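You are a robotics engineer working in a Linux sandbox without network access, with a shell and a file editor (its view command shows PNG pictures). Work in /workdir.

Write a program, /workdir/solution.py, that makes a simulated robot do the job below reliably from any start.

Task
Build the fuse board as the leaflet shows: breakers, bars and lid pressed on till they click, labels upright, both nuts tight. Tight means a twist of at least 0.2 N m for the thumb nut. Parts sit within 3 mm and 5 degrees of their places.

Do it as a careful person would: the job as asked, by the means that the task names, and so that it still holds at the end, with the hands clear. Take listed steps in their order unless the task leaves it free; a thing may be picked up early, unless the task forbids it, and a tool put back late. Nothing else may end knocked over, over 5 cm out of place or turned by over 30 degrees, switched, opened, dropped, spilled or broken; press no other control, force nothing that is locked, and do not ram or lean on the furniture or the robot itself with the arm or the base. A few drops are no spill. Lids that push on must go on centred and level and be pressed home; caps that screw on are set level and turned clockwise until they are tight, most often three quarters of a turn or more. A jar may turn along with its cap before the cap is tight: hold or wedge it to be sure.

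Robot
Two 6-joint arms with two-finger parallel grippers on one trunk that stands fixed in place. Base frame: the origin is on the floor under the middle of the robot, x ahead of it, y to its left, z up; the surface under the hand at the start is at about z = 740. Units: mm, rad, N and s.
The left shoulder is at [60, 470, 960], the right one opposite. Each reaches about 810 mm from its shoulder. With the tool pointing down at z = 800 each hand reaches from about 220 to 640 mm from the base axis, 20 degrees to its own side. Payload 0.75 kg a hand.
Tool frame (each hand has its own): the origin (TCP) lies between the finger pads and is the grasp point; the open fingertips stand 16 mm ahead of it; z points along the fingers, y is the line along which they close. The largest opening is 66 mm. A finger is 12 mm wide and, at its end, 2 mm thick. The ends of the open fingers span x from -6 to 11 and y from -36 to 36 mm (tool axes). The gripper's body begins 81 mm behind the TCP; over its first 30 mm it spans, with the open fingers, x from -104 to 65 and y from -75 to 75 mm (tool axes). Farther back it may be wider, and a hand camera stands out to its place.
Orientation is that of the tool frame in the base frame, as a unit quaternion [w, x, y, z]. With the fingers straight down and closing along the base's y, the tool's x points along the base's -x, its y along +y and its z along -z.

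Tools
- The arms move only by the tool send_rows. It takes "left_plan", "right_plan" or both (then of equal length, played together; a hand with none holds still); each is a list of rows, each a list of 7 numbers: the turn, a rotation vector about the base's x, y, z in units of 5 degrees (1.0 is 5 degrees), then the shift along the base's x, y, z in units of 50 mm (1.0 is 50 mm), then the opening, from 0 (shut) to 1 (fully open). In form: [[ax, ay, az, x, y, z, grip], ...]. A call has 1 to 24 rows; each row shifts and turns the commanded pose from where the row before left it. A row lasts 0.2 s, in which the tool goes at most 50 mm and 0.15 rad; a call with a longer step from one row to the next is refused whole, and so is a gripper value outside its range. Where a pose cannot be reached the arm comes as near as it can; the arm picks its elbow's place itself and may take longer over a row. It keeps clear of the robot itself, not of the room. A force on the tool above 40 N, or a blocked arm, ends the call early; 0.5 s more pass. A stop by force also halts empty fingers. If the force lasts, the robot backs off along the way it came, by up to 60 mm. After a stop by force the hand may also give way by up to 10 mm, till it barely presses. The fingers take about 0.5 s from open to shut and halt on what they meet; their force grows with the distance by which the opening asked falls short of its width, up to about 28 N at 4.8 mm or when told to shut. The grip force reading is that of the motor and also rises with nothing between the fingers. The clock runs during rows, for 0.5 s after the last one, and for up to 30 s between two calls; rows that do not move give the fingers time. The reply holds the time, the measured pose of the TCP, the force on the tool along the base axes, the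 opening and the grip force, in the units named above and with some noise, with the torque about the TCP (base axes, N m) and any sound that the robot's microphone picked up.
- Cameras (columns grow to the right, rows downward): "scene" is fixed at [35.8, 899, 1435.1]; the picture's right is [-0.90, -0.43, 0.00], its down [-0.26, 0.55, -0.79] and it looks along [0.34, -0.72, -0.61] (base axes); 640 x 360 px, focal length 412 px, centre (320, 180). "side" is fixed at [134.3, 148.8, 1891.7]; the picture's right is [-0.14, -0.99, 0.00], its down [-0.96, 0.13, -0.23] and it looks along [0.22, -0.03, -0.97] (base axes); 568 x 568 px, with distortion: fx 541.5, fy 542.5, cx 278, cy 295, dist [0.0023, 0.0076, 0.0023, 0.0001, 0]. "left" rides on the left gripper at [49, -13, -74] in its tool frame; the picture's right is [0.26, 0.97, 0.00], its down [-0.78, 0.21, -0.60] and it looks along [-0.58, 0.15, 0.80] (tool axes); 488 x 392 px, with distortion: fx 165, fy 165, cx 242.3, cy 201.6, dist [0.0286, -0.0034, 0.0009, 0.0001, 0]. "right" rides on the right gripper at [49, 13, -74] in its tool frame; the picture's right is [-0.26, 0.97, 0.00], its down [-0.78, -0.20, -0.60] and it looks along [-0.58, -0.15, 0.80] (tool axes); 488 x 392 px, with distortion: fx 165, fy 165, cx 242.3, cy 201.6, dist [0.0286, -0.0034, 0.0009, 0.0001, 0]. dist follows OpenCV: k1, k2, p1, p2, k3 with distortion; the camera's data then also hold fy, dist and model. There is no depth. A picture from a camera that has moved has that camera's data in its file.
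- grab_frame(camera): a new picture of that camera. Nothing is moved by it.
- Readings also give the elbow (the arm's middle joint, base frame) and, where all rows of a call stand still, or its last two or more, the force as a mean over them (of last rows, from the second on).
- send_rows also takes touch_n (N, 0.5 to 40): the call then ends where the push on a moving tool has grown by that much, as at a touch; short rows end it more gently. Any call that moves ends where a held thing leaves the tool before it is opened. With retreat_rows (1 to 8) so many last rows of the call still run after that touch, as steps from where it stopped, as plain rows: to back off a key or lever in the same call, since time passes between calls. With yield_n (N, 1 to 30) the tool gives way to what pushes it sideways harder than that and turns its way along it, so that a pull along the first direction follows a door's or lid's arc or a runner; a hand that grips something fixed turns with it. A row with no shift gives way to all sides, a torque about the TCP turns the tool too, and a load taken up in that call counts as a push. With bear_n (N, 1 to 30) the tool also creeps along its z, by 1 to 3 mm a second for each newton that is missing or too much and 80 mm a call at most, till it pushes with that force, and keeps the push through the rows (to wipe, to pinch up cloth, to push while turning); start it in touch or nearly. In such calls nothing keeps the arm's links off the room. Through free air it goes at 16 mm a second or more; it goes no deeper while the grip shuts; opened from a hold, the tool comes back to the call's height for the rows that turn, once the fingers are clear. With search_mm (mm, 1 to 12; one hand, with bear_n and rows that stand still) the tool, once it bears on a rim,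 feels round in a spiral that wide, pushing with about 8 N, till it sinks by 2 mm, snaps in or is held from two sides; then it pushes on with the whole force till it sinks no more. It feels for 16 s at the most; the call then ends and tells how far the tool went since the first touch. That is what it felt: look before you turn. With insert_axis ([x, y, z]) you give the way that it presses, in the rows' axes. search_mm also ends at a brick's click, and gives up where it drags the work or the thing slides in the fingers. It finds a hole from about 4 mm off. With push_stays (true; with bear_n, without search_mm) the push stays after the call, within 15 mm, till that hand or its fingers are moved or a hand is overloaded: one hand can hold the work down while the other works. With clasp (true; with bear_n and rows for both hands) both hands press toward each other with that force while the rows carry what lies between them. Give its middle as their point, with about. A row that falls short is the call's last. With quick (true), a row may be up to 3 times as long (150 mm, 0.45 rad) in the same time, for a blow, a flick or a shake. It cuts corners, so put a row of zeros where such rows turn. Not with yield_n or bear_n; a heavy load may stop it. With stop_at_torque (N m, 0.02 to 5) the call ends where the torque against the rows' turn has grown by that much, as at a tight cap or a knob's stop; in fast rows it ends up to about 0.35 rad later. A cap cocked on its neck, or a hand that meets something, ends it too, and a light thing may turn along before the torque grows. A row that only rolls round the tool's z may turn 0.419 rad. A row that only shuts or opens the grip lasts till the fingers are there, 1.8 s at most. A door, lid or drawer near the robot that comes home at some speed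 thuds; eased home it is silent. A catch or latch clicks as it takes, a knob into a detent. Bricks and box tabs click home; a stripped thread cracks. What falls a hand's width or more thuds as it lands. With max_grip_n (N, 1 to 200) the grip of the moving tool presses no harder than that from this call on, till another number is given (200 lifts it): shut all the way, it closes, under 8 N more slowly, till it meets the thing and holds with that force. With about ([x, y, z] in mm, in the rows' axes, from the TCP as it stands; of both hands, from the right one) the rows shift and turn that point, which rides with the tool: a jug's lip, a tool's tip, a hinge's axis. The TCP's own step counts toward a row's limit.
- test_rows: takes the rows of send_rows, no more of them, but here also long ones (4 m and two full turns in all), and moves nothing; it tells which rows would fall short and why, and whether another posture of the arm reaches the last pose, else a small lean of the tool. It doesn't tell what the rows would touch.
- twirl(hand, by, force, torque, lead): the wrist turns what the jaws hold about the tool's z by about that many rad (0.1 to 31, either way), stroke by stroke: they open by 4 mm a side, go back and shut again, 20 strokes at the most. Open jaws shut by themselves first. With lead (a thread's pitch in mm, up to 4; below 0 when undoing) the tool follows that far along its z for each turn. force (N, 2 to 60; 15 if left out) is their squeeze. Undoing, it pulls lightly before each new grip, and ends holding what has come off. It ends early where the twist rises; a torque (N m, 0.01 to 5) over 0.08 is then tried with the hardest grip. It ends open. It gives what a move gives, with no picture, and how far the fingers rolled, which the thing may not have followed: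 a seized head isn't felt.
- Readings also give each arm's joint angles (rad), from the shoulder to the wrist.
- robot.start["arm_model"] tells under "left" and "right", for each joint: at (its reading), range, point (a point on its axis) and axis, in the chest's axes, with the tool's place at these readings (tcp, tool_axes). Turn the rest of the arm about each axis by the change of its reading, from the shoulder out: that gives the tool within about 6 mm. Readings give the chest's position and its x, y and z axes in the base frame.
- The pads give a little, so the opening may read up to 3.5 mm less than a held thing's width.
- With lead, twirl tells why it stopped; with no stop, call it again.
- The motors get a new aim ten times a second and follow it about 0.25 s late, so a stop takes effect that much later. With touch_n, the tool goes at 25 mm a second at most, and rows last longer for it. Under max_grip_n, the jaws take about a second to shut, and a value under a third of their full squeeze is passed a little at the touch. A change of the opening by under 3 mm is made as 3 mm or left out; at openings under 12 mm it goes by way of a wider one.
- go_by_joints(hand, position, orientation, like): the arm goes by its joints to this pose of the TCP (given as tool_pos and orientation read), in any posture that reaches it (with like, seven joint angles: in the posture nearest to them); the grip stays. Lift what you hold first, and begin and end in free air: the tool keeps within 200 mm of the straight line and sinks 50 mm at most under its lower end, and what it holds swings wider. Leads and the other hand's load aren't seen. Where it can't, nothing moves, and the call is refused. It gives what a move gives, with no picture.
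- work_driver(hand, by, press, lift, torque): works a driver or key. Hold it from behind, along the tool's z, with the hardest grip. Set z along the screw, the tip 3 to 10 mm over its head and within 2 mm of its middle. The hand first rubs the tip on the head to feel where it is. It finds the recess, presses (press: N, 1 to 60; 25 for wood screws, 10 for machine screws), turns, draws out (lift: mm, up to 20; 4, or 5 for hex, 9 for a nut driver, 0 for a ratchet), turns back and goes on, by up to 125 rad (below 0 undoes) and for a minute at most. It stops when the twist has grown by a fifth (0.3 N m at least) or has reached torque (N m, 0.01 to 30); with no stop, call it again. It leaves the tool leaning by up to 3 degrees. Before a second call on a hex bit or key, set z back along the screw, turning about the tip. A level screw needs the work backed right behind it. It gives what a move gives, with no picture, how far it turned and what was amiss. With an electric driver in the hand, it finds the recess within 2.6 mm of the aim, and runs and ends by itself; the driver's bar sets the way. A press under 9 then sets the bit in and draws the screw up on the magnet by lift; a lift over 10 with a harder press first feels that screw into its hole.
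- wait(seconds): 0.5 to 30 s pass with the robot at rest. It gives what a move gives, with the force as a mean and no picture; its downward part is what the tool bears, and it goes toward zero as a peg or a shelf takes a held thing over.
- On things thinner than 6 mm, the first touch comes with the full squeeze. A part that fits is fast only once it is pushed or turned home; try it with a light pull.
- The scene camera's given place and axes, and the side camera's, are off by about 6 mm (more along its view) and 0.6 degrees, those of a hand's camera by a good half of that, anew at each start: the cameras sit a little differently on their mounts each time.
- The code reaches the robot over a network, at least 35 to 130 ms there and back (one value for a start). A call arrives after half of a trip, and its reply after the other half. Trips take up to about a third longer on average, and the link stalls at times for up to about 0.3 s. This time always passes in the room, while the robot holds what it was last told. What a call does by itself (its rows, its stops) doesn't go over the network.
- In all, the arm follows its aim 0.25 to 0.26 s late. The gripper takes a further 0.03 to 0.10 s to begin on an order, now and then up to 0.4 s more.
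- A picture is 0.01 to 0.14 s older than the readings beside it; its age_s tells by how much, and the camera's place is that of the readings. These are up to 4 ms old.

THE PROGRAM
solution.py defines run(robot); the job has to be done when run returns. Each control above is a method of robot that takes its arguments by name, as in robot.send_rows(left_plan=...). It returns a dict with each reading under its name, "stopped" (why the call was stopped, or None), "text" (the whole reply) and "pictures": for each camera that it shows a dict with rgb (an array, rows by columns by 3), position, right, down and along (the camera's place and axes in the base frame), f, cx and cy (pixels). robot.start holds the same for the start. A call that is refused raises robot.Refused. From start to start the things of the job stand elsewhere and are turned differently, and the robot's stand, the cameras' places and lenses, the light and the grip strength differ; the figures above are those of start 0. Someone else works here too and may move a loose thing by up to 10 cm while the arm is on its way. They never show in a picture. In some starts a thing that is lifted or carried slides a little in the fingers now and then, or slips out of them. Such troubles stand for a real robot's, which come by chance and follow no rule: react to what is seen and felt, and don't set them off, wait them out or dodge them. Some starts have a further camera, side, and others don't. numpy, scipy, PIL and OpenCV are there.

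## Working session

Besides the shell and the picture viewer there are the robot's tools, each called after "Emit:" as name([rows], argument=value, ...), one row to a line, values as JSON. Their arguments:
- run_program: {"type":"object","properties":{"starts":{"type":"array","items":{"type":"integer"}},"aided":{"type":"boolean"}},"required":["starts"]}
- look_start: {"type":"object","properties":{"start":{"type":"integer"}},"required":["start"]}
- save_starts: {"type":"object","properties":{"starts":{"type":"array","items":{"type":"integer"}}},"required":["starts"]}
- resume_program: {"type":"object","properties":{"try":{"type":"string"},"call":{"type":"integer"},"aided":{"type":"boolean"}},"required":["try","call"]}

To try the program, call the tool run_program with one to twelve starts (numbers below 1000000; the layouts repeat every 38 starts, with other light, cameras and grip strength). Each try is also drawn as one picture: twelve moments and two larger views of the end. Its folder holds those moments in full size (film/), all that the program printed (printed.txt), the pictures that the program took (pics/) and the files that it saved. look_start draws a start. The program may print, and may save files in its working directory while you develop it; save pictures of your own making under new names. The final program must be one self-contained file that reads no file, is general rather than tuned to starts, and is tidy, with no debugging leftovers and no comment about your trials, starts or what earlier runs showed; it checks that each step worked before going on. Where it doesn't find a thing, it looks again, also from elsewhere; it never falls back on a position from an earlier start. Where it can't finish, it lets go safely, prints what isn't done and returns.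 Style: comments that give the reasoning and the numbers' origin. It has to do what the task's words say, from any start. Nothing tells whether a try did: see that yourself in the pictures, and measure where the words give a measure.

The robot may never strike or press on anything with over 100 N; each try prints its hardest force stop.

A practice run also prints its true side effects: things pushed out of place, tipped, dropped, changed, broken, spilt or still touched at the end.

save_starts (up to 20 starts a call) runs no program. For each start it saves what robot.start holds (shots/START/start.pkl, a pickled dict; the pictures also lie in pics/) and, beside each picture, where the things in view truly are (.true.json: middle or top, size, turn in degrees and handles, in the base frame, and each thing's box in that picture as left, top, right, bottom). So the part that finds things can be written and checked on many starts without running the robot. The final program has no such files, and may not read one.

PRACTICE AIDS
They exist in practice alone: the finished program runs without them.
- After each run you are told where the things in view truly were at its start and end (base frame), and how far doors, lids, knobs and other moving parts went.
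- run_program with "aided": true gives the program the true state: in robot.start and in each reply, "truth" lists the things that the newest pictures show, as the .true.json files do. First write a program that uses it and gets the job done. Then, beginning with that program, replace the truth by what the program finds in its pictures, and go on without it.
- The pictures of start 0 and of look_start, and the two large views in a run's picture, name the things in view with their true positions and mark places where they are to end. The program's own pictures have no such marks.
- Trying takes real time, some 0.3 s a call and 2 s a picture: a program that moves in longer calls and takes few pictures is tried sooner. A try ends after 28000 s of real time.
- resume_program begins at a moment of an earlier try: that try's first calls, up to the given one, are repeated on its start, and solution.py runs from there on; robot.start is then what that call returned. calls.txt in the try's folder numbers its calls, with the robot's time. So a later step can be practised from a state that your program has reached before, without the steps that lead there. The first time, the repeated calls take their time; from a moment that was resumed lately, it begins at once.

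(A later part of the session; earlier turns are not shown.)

Emit:
run_program(starts=[208,209,210,211,212,213,214,215])

```text
start 208: the program ran to its end; ended at 1435 s after 798 calls; force stops 1, the hardest at 40 N; side effects: none; picture: runs/019_start208/film.png
truly, at the start (base frame, mm): cable grommet middle [308.0, 171.0, 759.0], turned 170.0 degrees; cable grommet middle [410.0, 234.0, 759.0], turned -90.0 degrees; cable grommet middle [353.0, -163.0, 759.0], turned 127.0 degrees; spacer sleeve middle [303.0, -275.0, 768.0], turned -116.0 degrees; spacer sleeve middle [575.0, -69.0, 768.0], turned -153.0 degrees; front cover middle [530.0, 415.0, 773.0], turned -90.0 degrees; neutral bar middle [330.0, 58.0, 755.0], turned -45.0 degrees; earth bar middle [401.0, -245.0, 755.0], turned -92.0 degrees; main switch middle [596.0, -287.0, 766.0], turned 161.0 degrees; trip switch middle [391.0, -75.0, 766.0], turned -21.0 degrees; orange breaker middle [578.0, -165.0, 786.0], turned -90.0 degrees; blue breaker middle [468.0, -265.0, 786.0], turned -90.0 degrees; blue breaker middle [578.0, -105.0, 786.0], turned -90.0 degrees; green breaker middle [468.0, -220.0, 786.0], turned -90.0 degrees; green breaker middle [468.0, -175.0, 786.0], turned -90.0 degrees; blanking module middle [501.0, -315.0, 755.0], turned -90.0 degrees
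truly, at the end (base frame, mm): cable grommet middle [442.0, 100.0, 764.0], turned -91.0 degrees; cable grommet middle [442.0, 170.0, 764.0], turned -89.0 degrees; cable grommet middle [442.0, 30.0, 764.0], turned -90.0 degrees; spacer sleeve middle [528.0, 222.0, 788.0], turned 52.0 degrees; spacer sleeve middle [527.0, -22.0, 788.0], turned -127.0 degrees; front cover middle [528.0, 99.0, 801.0], turned 90.0 degrees; neutral bar middle [592.0, 148.0, 769.0], turned 90.0 degrees; earth bar middle [592.0, 52.0, 769.0], turned 90.0 degrees; main switch middle [528.0, 172.0, 791.0], turned -89.0 degrees; trip switch middle [528.0, 135.0, 791.0], turned -90.0 degrees; orange breaker middle [528.0, 109.0, 790.0], turned -90.0 degrees; blue breaker middle [528.0, 91.0, 791.0], turned -90.0 degrees; blue breaker middle [528.0, 74.0, 791.0], turned -90.0 degrees; green breaker middle [528.0, 56.0, 791.0], turned -90.0 degrees; green breaker middle [528.0, 38.0, 791.0], turned -91.0 degrees; blanking module middle [528.0, 19.0, 786.0], turned -92.0 degrees
36 The grommet is seen in its seat.
58 The grommet is seen in its seat.
76 The grommet is seen in its seat.
106 The neutral has clicked in.
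148 The earth has clicked in.
182 The main has clicked in.
189 trip: the right arm fell short: stopped in row 5 (right hand): the held thing left the tool; the commanded pose is now the measured one
202 trip: the right arm fell short: stopped in row 6 (right hand): the held thing left the tool; the commanded pose is now the measured one
249 The trip has clicked in.
287 The orange has clicked in.
326 The blue has clicked in.
368 The blue has clicked in.
390 The green has clicked in.
411 The green has clicked in.
459 The blank has clicked in.
488 The comb has clicked in.
517 The sleeve is seen in its seat.
534 The sleeve is seen in its seat.
554 The cover is seen in its seat.
635 The nut is down after 6.3 turns, twisted by 0.27 N m.
730 The nut is down after 6.3 turns, twisted by 0.23 N m.
769 lid: the lid is not where it was
771 lid: the lid is not where it was
773 lid: the lid is not where it was
775 lid: the lid is not where it was
777 lid: the lid is not where it was
779 lid: the lid is not where it was
781 lid: the lid is not where it was
783 lid: the lid is not where it was
785 lid: the lid is not where it was
787 lid: the lid is not where it was
789 lid: the lid is not where it was
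791 lid: the lid is not where it was
793 lid: the lid is not where it was
795 lid: the lid is not where it was
797 lid: the lid is not where it was
798 Not done: lid
798 end t 1435 wall 2581 wait 2421 pics 154

start 209: the program ran to its end; ended at 1644 s after 933 calls; force stops 2, the hardest at 40 N; side effects: none; picture: runs/019_start209/film.png
truly, at the start (base frame, mm): cable grommet middle [353.0, 217.0, 759.0], turned -40.0 degrees; cable grommet middle [336.0, 132.0, 756.0], turned 148.0 degrees; cable grommet middle [410.0, 357.0, 759.0], turned 125.0 degrees; spacer sleeve middle [437.0, -231.0, 768.0], turned 69.0 degrees; spacer sleeve middle [677.0, -216.0, 768.0], turned 1.0 degrees; front cover middle [585.0, 443.0, 773.0], turned 93.0 degrees; neutral bar middle [357.0, 36.0, 755.0], turned 44.0 degrees; earth bar middle [384.0, -216.0, 755.0], turned 10.0 degrees; main switch middle [618.0, -291.0, 766.0], turned 131.0 degrees; trip switch middle [518.0, -115.0, 786.0], turned -90.0 degrees; orange breaker middle [628.0, -165.0, 786.0], turned -90.0 degrees; blue breaker middle [518.0, -265.0, 786.0], turned -90.0 degrees; blue breaker middle [628.0, -105.0, 786.0], turned -90.0 degrees; green breaker middle [518.0, -220.0, 786.0], turned -90.0 degrees; green breaker middle [518.0, -175.0, 786.0], turned -90.0 degrees; blanking module middle [427.0, -319.0, 754.0], turned -90.0 degrees
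truly, at the end (base frame, mm): cable grommet middle [492.0, 92.0, 764.0], turned 93.0 degrees; cable grommet middle [488.0, 162.0, 764.0], turned 94.0 degrees; cable grommet middle [496.0, 22.0, 764.0], turned -88.0 degrees; spacer sleeve middle [570.0, 219.0, 788.0], turned -45.0 degrees; spacer sleeve middle [583.0, -25.0, 788.0], turned 79.0 degrees; front cover middle [576.0, 96.0, 801.0], turned -87.0 degrees; neutral bar middle [639.0, 148.0, 769.0], turned -87.0 degrees; earth bar middle [643.0, 52.0, 769.0], turned 93.0 degrees; main switch middle [573.0, 169.0, 790.0], turned -87.0 degrees; trip switch middle [575.0, 132.0, 790.0], turned -87.0 degrees; orange breaker middle [577.0, 106.0, 791.0], turned -87.0 degrees; blue breaker middle [577.0, 89.0, 790.0], turned -87.0 degrees; blue breaker middle [578.0, 71.0, 790.0], turned -87.0 degrees; green breaker middle [580.0, 35.0, 791.0], turned -87.0 degrees; green breaker middle [579.0, 52.0, 791.0], turned -87.0 degrees; blanking module middle [581.0, 16.0, 787.0], turned -88.0 degrees
76 The grommet is seen in its seat.
116 The grommet is seen in its seat.
137 The grommet is seen in its seat.
171 The neutral has clicked in.
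205 earth: the earth has turned in the fingers
308 The earth has clicked in.
315 main: the main is not where it was
349 The main has clicked in.
371 The trip has clicked in.
406 The orange has clicked in.
409 blue: the blue is not where it was
443 The blue has clicked in.
451 blue: the fingers missed their hold
493 The blue has clicked in.
545 The green has clicked in.
581 The green has clicked in.
604 The blank has clicked in.
633 The comb has clicked in.
663 The sleeve is seen in its seat.
682 The sleeve is seen in its seat.
702 The cover is seen in its seat.
768 The nut is down after 6.3 turns, twisted by 0.26 N m.
771 nut: the nut is not where it was
898 The nut is down after 7.7 turns, twisted by 0.21 N m.
915 The lid has clicked in.
933 The fuse board is built.
933 end t 1644 wall 2971 wait 2756 pics 174

start 210: the program ran to its end; ended at 1545 s after 847 calls; force stops 2, the hardest at 40 N; side effects: none; picture: runs/019_start210/film.png
truly, at the start (base frame, mm): cable grommet middle [458.0, 269.0, 759.0], turned -77.0 degrees; cable grommet middle [330.0, -134.0, 746.0], turned 131.0 degrees; cable grommet middle [432.0, 41.0, 759.0], turned -93.0 degrees; spacer sleeve middle [661.0, -277.0, 768.0], turned 20.0 degrees; spacer sleeve middle [585.0, -284.0, 768.0], turned -2.0 degrees; front cover middle [632.0, 433.0, 773.0], turned -163.0 degrees; neutral bar middle [428.0, -105.0, 755.0], turned -139.0 degrees; earth bar middle [385.0, -364.0, 753.0], turned -128.0 degrees; main switch middle [682.0, -356.0, 766.0], turned -48.0 degrees; trip switch middle [518.0, -165.0, 786.0], turned -90.0 degrees; orange breaker middle [628.0, -215.0, 786.0], turned -90.0 degrees; blue breaker middle [518.0, -315.0, 786.0], turned -90.0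 degrees; blue breaker middle [628.0, -155.0, 786.0], turned -90.0 degrees; green breaker middle [518.0, -270.0, 786.0], turned -90.0 degrees; green breaker middle [518.0, -225.0, 786.0], turned -90.0 degrees; blanking module middle [332.0, -255.0, 754.0], turned -180.0 degrees
truly, at the end (base frame, mm): cable grommet middle [495.0, 54.0, 764.0], turned 92.0 degrees; cable grommet middle [498.0, -16.0, 764.0], turned 92.0 degrees; cable grommet middle [492.0, 124.0, 764.0], turned 92.0 degrees; spacer sleeve middle [585.0, -65.0, 788.0], turned 49.0 degrees; spacer sleeve middle [576.0, 179.0, 788.0], turned 11.0 degrees; front cover middle [581.0, 57.0, 801.0], turned -88.0 degrees; neutral bar middle [643.0, 108.0, 769.0], turned -88.0 degrees; earth bar middle [646.0, 12.0, 769.0], turned 93.0 degrees; main switch middle [578.0, 129.0, 791.0], turned -88.0 degrees; trip switch middle [579.0, 92.0, 791.0], turned -88.0 degrees; orange breaker middle [580.0, 66.0, 791.0], turned -88.0 degrees; blue breaker middle [581.0, 48.0, 791.0], turned -88.0 degrees; blue breaker middle [582.0, 31.0, 791.0], turned -88.0 degrees; green breaker middle [582.0, 12.0, 791.0], turned -88.0 degrees; green breaker middle [583.0, -5.0, 791.0], turned -88.0 degrees; blanking module middle [583.0, -24.0, 786.0], turned -89.0 degrees
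89 The grommet is seen in its seat.
116 The grommet is seen in its seat.
154 The grommet is seen in its seat.
187 The neutral has clicked in.
247 The earth has clicked in.
282 The main has clicked in.
317 The trip has clicked in.
352 The orange has clicked in.
388 The blue has clicked in.
424 The blue has clicked in.
446 The green has clicked in.
468 The green has clicked in.
505 The blank has clicked in.
534 The comb has clicked in.
566 The sleeve is seen in its seat.
609 The sleeve is seen in its seat.
636 The cover is seen in its seat.
704 The nut is down after 6.3 turns, twisted by 0.32 N m.
796 The nut is down after 6.2 turns, twisted by 0.30 N m.
827 The lid has clicked in.
847 The fuse board is built.
847 end t 1545 wall 2899 wait 2746 pics 160

start 211: the program ran to its end; ended at 1427 s after 777 calls; force stops 2, the hardest at 40 N; side effects: none; picture: runs/019_start211/film.png
truly, at the start (base frame, mm): cable grommet middle [379.0, -79.0, 759.0], turned 78.0 degrees; cable grommet middle [407.0, 275.0, 759.0], turned 13.0 degrees; cable grommet middle [458.0, 297.0, 759.0], turned 164.0 degrees; spacer sleeve middle [404.0, -237.0, 768.0], turned 122.0 degrees; spacer sleeve middle [540.0, -73.0, 768.0], turned -9.0 degrees; front cover middle [580.0, 415.0, 773.0], turned -90.0 degrees; neutral bar middle [369.0, -198.0, 755.0], turned 168.0 degrees; earth bar middle [419.0, -28.0, 755.0], turned 99.0 degrees; main switch middle [680.0, -232.0, 766.0], turned 19.0 degrees; trip switch middle [518.0, -115.0, 786.0], turned -90.0 degrees; orange breaker middle [628.0, -165.0, 786.0], turned -90.0 degrees; blue breaker middle [518.0, -265.0, 786.0], turned -90.0 degrees; blue breaker middle [628.0, -105.0, 786.0], turned -90.0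 degrees; green breaker middle [518.0, -220.0, 786.0], turned -90.0 degrees; green breaker middle [518.0, -175.0, 786.0], turned -90.0 degrees; blanking module middle [338.0, -286.0, 755.0], turned -180.0 degrees
truly, at the end (base frame, mm): cable grommet middle [485.0, 25.0, 764.0], turned 91.0 degrees; cable grommet middle [483.0, 95.0, 764.0], turned 92.0 degrees; cable grommet middle [480.0, 165.0, 764.0], turned 93.0 degrees; spacer sleeve middle [565.0, 220.0, 788.0], turned -76.0 degrees; spacer sleeve middle [572.0, -24.0, 788.0], turned -9.0 degrees; front cover middle [569.0, 97.0, 801.0], turned 92.0 degrees; neutral bar middle [631.0, 148.0, 769.0], turned 92.0 degrees; earth bar middle [634.0, 52.0, 769.0], turned 92.0 degrees; main switch middle [566.0, 170.0, 790.0], turned -88.0 degrees; trip switch middle [567.0, 132.0, 791.0], turned -88.0 degrees; orange breaker middle [568.0, 106.0, 790.0], turned -88.0 degrees; blue breaker middle [569.0, 88.0, 790.0], turned -88.0 degrees; blue breaker middle [569.0, 71.0, 791.0], turned -88.0 degrees; green breaker middle [570.0, 35.0, 791.0], turned -88.0 degrees; green breaker middle [570.0, 53.0, 791.0], turned -88.0 degrees; blanking module middle [571.0, 16.0, 786.0], turned -89.0 degrees
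88 The grommet is seen in its seat.
104 The grommet is seen in its seat.
128 The grommet is seen in its seat.
158 The neutral has clicked in.
191 The earth has clicked in.
238 The main has clicked in.
271 The trip has clicked in.
309 The orange has clicked in.
345 The blue has clicked in.
379 The blue has clicked in.
412 The green has clicked in.
442 The green has clicked in.
466 The blank has clicked in.
494 The comb has clicked in.
524 The sleeve is seen in its seat.
544 The sleeve is seen in its seat.
564 The cover is seen in its seat.
631 The nut is down after 6.3 turns, twisted by 0.30 N m.
667 nut: the right arm fell short: stopped in row 18 (right hand): the force on the tool passed its limit at 40 N (the readings are from after the stop); the commanded pose is now the measured one
745 The nut is down after 6.3 turns, twisted by 0.22 N m.
761 The lid has clicked in.
777 The fuse board is built.
777 end t 1427 wall 2691 wait 2529 pics 144

start 212: the program ran to its end; ended at 1437 s after 808 calls; force stops 4, the hardest at 40 N; side effects: none; picture: runs/019_start212/film.png
truly, at the start (base frame, mm): cable grommet middle [279.0, 14.0, 746.0], turned 92.0 degrees; cable grommet middle [309.0, 294.0, 759.0], turned 61.0 degrees; cable grommet middle [343.0, -111.0, 759.0], turned 168.0 degrees; spacer sleeve middle [659.0, -210.0, 748.0], turned -88.0 degrees; spacer sleeve middle [459.0, -71.0, 768.0], turned 140.0 degrees; front cover middle [530.0, 415.0, 773.0], turned -90.0 degrees; neutral bar middle [364.0, -188.0, 755.0], turned 136.0 degrees; earth bar middle [586.0, -223.0, 755.0], turned 96.0 degrees; main switch middle [601.0, -320.0, 764.0], turned -90.0 degrees; trip switch middle [468.0, -115.0, 786.0], turned -90.0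 degrees; orange breaker middle [578.0, -165.0, 786.0], turned -90.0 degrees; blue breaker middle [468.0, -265.0, 786.0], turned -90.0 degrees; blue breaker middle [578.0, -105.0, 786.0], turned -90.0 degrees; green breaker middle [468.0, -220.0, 786.0], turned -90.0 degrees; green breaker middle [468.0, -175.0, 786.0], turned -90.0 degrees; blanking module middle [539.0, -270.0, 757.0], turned -14.0 degrees
truly, at the end (base frame, mm): cable grommet middle [434.0, 32.0, 764.0], turned -91.0 degrees; cable grommet middle [434.0, 172.0, 764.0], turned 89.0 degrees; cable grommet middle [434.0, 102.0, 764.0], turned 89.0 degrees; spacer sleeve middle [519.0, -20.0, 788.0], turned -131.0 degrees; spacer sleeve middle [521.0, 224.0, 788.0], turned 82.0 degrees; front cover middle [520.0, 103.0, 801.0], turned 90.0 degrees; neutral bar middle [584.0, 149.0, 769.0], turned 89.0 degrees; earth bar middle [583.0, 53.0, 769.0], turned 90.0 degrees; main switch middle [520.0, 173.0, 791.0], turned -91.0 degrees; trip switch middle [520.0, 138.0, 791.0], turned -90.0 degrees; orange breaker middle [520.0, 111.0, 791.0], turned -90.0 degrees; blue breaker middle [520.0, 93.0, 790.0], turned -90.0 degrees; blue breaker middle [520.0, 76.0, 791.0], turned -90.0 degrees; green breaker middle [519.0, 40.0, 791.0], turned -90.0 degrees; green breaker middle [519.0, 58.0, 791.0], turned -91.0 degrees; blanking module middle [520.0, 22.0, 787.0], turned -90.0 degrees
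45 The grommet is seen in its seat.
68 The grommet is seen in its seat.
88 grommet: the grommet is upside down
146 The grommet is seen in its seat.
177 The neutral has clicked in.
209 The earth has clicked in.
253 The main has clicked in.
302 The trip has clicked in.
310 orange: the fingers missed their hold
351 The orange has clicked in.
389 The blue has clicked in.
426 The blue has clicked in.
464 The green has clicked in.
488 The green has clicked in.
511 The blank has clicked in.
541 The comb has clicked in.
557 The sleeve is seen in its seat.
577 The sleeve is seen in its seat.
596 The cover is seen in its seat.
663 The nut is down after 6.3 turns, twisted by 0.36 N m.
695 nut: the fingers have lost the nut
705 nut: the fingers missed the nut
790 The nut is down after 6.3 turns, twisted by 0.29 N m.
807 The lid has clicked in.
808 The fuse board is built.
808 end t 1437 wall 2568 wait 2424 pics 144

start 213: the program ran to its end; ended at 1267 s after 721 calls; force stops 1, the hardest at 40 N; side effects: none; picture: runs/019_start213/film.png
truly, at the start (base frame, mm): cable grommet middle [392.0, 223.0, 759.0], turned -143.0 degrees; cable grommet middle [368.0, 311.0, 759.0], turned 132.0 degrees; cable grommet middle [348.0, 159.0, 759.0], turned -163.0 degrees; spacer sleeve middle [363.0, -26.0, 768.0], turned -28.0 degrees; spacer sleeve middle [287.0, 20.0, 760.0], turned 160.0 degrees; front cover middle [530.0, 415.0, 773.0], turned -90.0 degrees; neutral bar middle [284.0, 105.0, 752.0], turned 68.0 degrees; earth bar middle [313.0, -45.0, 755.0], turned 54.0 degrees; main switch middle [561.0, -293.0, 766.0], turned -122.0 degrees; trip switch middle [455.0, -100.0, 766.0], turned 112.0 degrees; orange breaker middle [578.0, -165.0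, 786.0], turned -90.0 degrees; blue breaker middle [468.0, -265.0, 786.0], turned -90.0 degrees; blue breaker middle [578.0, -105.0, 786.0], turned -90.0 degrees; green breaker middle [468.0, -220.0, 786.0], turned -90.0 degrees; green breaker middle [468.0, -175.0, 786.0], turned -90.0 degrees; blanking module middle [572.0, -204.0, 782.0], turned 98.0 degrees
truly, at the end (base frame, mm): cable grommet middle [441.0, 101.0, 764.0], turned 90.0 degrees; cable grommet middle [442.0, 31.0, 764.0], turned -90.0 degrees; cable grommet middle [441.0, 171.0, 764.0], turned 91.0 degrees; spacer sleeve middle [528.0, -20.0, 788.0], turned -142.0 degrees; spacer sleeve middle [527.0, 224.0, 788.0], turned -121.0 degrees; front cover middle [527.0, 103.0, 801.0], turned 90.0 degrees; neutral bar middle [591.0, 150.0, 769.0], turned 90.0 degrees; earth bar middle [591.0, 54.0, 769.0], turned 90.0 degrees; main switch middle [527.0, 174.0, 791.0], turned -90.0 degrees; trip switch middle [527.0, 138.0, 791.0], turned -90.0 degrees; orange breaker middle [527.0, 111.0, 790.0], turned -90.0 degrees; blue breaker middle [527.0, 94.0, 790.0], turned -90.0 degrees; blue breaker middle [527.0, 76.0, 791.0], turned -90.0 degrees; green breaker middle [527.0, 39.0, 791.0], turned -90.0 degrees; green breaker middle [527.0, 57.0, 791.0], turned -89.0 degrees; blanking module middle [527.0, 20.0, 786.0], turned 89.0 degrees
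37 The grommet is seen in its seat.
64 The grommet is seen in its seat.
91 The grommet is seen in its seat.
109 The neutral has clicked in.
142 The earth has clicked in.
177 The main has clicked in.
211 The trip has clicked in.
249 The orange has clicked in.
288 The blue has clicked in.
323 The blue has clicked in.
389 The green has clicked in.
411 The green has clicked in.
444 The blank has clicked in.
473 The comb has clicked in.
489 The sleeve is seen in its seat.
509 The sleeve is seen in its seat.
532 The cover is seen in its seat.
600 The nut is down after 6.3 turns, twisted by 0.35 N m.
701 The nut is down after 6.5 turns, twisted by 0.16 N m.
720 The lid has clicked in.
721 The fuse board is built.
721 end t 1267 wall 2467 wait 2358 pics 127

start 214: the program ran to its end; ended at 1254 s after 687 calls; force stops 0; side effects: fb nut0 on the floor; picture: runs/019_start214/film.png
truly, at the start (base frame, mm): cable grommet middle [282.0, 172.0, 746.0], turned -113.0 degrees; cable grommet middle [420.0, 422.0, 759.0], turned -32.0 degrees; cable grommet middle [319.0, 80.0, 759.0], turned 1.0 degrees; spacer sleeve middle [383.0, -116.0, 768.0], turned 92.0 degrees; spacer sleeve middle [382.0, -175.0, 768.0], turned -2.0 degrees; front cover middle [602.0, 450.0, 773.0], turned 179.0 degrees; neutral bar middle [292.0, 4.0, 753.0], turned -74.0 degrees; earth bar middle [377.0, -40.0, 755.0], turned -166.0 degrees; main switch middle [648.0, -298.0, 765.0], turned -26.0 degrees; trip switch middle [446.0, -105.0, 766.0], turned -98.0 degrees; orange breaker middle [578.0, -165.0, 786.0], turned -90.0 degrees; blue breaker middle [468.0, -265.0, 786.0], turned -90.0 degrees; blue breaker middle [578.0, -105.0, 786.0], turned -90.0 degrees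; green breaker middle [468.0, -220.0, 786.0], turned -90.0 degrees; green breaker middle [468.0, -175.0, 786.0], turned -90.0 degrees; blanking module middle [365.0, -214.0, 757.0], turned -125.0 degrees
truly, at the end (base frame, mm): cable grommet middle [443.0, 31.0, 764.0], turned 90.0 degrees; cable grommet middle [443.0, 102.0, 764.0], turned 90.0 degrees; cable grommet middle [442.0, 172.0, 764.0], turned 90.0 degrees; spacer sleeve middle [528.0, 224.0, 788.0], turned 25.0 degrees; spacer sleeve middle [529.0, -20.0, 788.0], turned -93.0 degrees; front cover middle [528.0, 103.0, 801.0], turned -90.0 degrees; neutral bar middle [592.0, 150.0, 769.0], turned 90.0 degrees; earth bar middle [593.0, 54.0, 769.0], turned 90.0 degrees; main switch middle [528.0, 174.0, 790.0], turned -90.0 degrees; trip switch middle [528.0, 138.0, 790.0], turned -89.0 degrees; orange breaker middle [529.0, 112.0, 790.0], turned -90.0 degrees; blue breaker middle [529.0, 94.0, 790.0], turned -89.0 degrees; blue breaker middle [529.0, 76.0, 791.0], turned -90.0 degrees; green breaker middle [529.0, 58.0, 791.0], turned -89.0 degrees; green breaker middle [529.0, 39.0, 791.0], turned -90.0 degrees; blanking module middle [529.0, 21.0, 786.0], turned -90.0 degrees
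37 The grommet is seen in its seat.
53 The grommet is seen in its seat.
97 The grommet is seen in its seat.
121 neutral: the neutral has turned in the fingers
155 The neutral has clicked in.
173 The earth has clicked in.
180 main: the right arm fell short: stopped in row 5 (right hand): the held thing left the tool; the commanded pose is now the measured one
222 The main has clicked in.
269 The trip has clicked in.
305 The orange has clicked in.
338 The blue has clicked in.
372 The blue has clicked in.
395 The green has clicked in.
417 The green has clicked in.
439 The blank has clicked in.
466 The comb has clicked in.
486 The sleeve is seen in its seat.
506 The sleeve is seen in its seat.
526 The cover is seen in its seat.
591 The nut is down after 6.3 turns, twisted by 0.44 N m.
598 nut: the right arm fell short: stopped in row 6 (right hand): the held thing left the tool; the commanded pose is now the measured one
686 No nut is to be seen.
687 Not done: nut, lid
687 end t 1253 wall 2070 wait 1910 pics 159

start 215: the program ran to its end; ended at 1484 s after 870 calls; force stops 5, the hardest at 40 N; side effects: none; picture: runs/019_start215/film.png
truly, at the start (base frame, mm): cable grommet middle [341.0, 284.0, 759.0], turned 142.0 degrees; cable grommet middle [393.0, -13.0, 759.0], turned 179.0 degrees; cable grommet middle [290.0, 86.0, 757.0], turned -33.0 degrees; spacer sleeve middle [582.0, -204.0, 768.0], turned -86.0 degrees; spacer sleeve middle [591.0, -299.0, 768.0], turned -177.0 degrees; front cover middle [530.0, 415.0, 773.0], turned -90.0 degrees; neutral bar middle [328.0, -182.0, 755.0], turned -10.0 degrees; earth bar middle [289.0, 191.0, 753.0], turned 119.0 degrees; main switch middle [549.0, -277.0, 766.0], turned -8.0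 degrees; trip switch middle [326.0, -48.0, 766.0], turned 73.0 degrees; orange breaker middle [578.0, -165.0, 786.0], turned -90.0 degrees; blue breaker middle [468.0, -265.0, 786.0], turned -90.0 degrees; blue breaker middle [578.0, -105.0, 786.0], turned -90.0 degrees; green breaker middle [468.0, -220.0, 786.0], turned -90.0 degrees; green breaker middle [468.0, -175.0, 786.0], turned -90.0 degrees; blanking module middle [387.0, -261.0, 757.0], turned 20.0 degrees
truly, at the end (base frame, mm): cable grommet middle [444.0, 171.0, 764.0], turned 91.0 degrees; cable grommet middle [444.0, 101.0, 764.0], turned 90.0 degrees; cable grommet middle [444.0, 31.0, 764.0], turned -90.0 degrees; spacer sleeve middle [530.0, -21.0, 788.0], turned -26.0 degrees; spacer sleeve middle [529.0, 223.0, 788.0], turned -53.0 degrees; front cover middle [529.0, 101.0, 801.0], turned 90.0 degrees; neutral bar middle [593.0, 149.0, 769.0], turned -90.0 degrees; earth bar middle [594.0, 53.0, 769.0], turned 90.0 degrees; main switch middle [529.0, 174.0, 791.0], turned -90.0 degrees; trip switch middle [530.0, 138.0, 791.0], turned -90.0 degrees; orange breaker middle [530.0, 112.0, 791.0], turned -90.0 degrees; blue breaker middle [529.0, 94.0, 791.0], turned -90.0 degrees; blue breaker middle [529.0, 73.0, 791.0], turned -90.0 degrees; green breaker middle [530.0, 55.0, 791.0], turned -90.0 degrees; green breaker middle [530.0, 38.0, 791.0], turned -90.0 degrees; blanking module middle [530.0, 20.0, 786.0], turned -90.0 degrees
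59 The grommet is seen in its seat.
81 The grommet is seen in its seat.
102 The grommet is seen in its seat.
136 The neutral has clicked in.
156 The earth has clicked in.
203 The main has clicked in.
238 The trip has clicked in.
272 The orange has clicked in.
329 The blue has clicked in.
337 blue: the fingers missed their hold
344 blue: the fingers missed their hold
351 blue: the fingers missed their hold
352 blue: the right arm fell short: out of reach
447 The blue has clicked in.
473 The green has clicked in.
496 The green has clicked in.
517 The blank has clicked in.
546 The comb has clicked in.
576 The sleeve is seen in its seat.
592 The sleeve has clicked in.
612 The cover is seen in its seat.
677 nut: the fingers have lost the nut
679 The nut is down after 6.3 turns, twisted by 0.41 N m.
778 The nut is down after 6.3 turns, twisted by 0.30 N m.
833 lid: the lid is not where it was
835 lid: the lid is not where it was
837 lid: the lid is not where it was
839 lid: the lid is not where it was
841 lid: the lid is not where it was
843 lid: the lid is not where it was
845 lid: the lid is not where it was
847 lid: no hand can bring the lid to its seat
849 lid: the lid is not where it was
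851 lid: the lid is not where it was
853 lid: the lid is not where it was
863 lid: no hand can bring the lid to its seat
865 lid: the lid is not where it was
867 lid: the lid is not where it was
869 lid: the lid is not where it was
870 Not done: lid
870 end t 1484 wall 2756 wait 2578 pics 174
```

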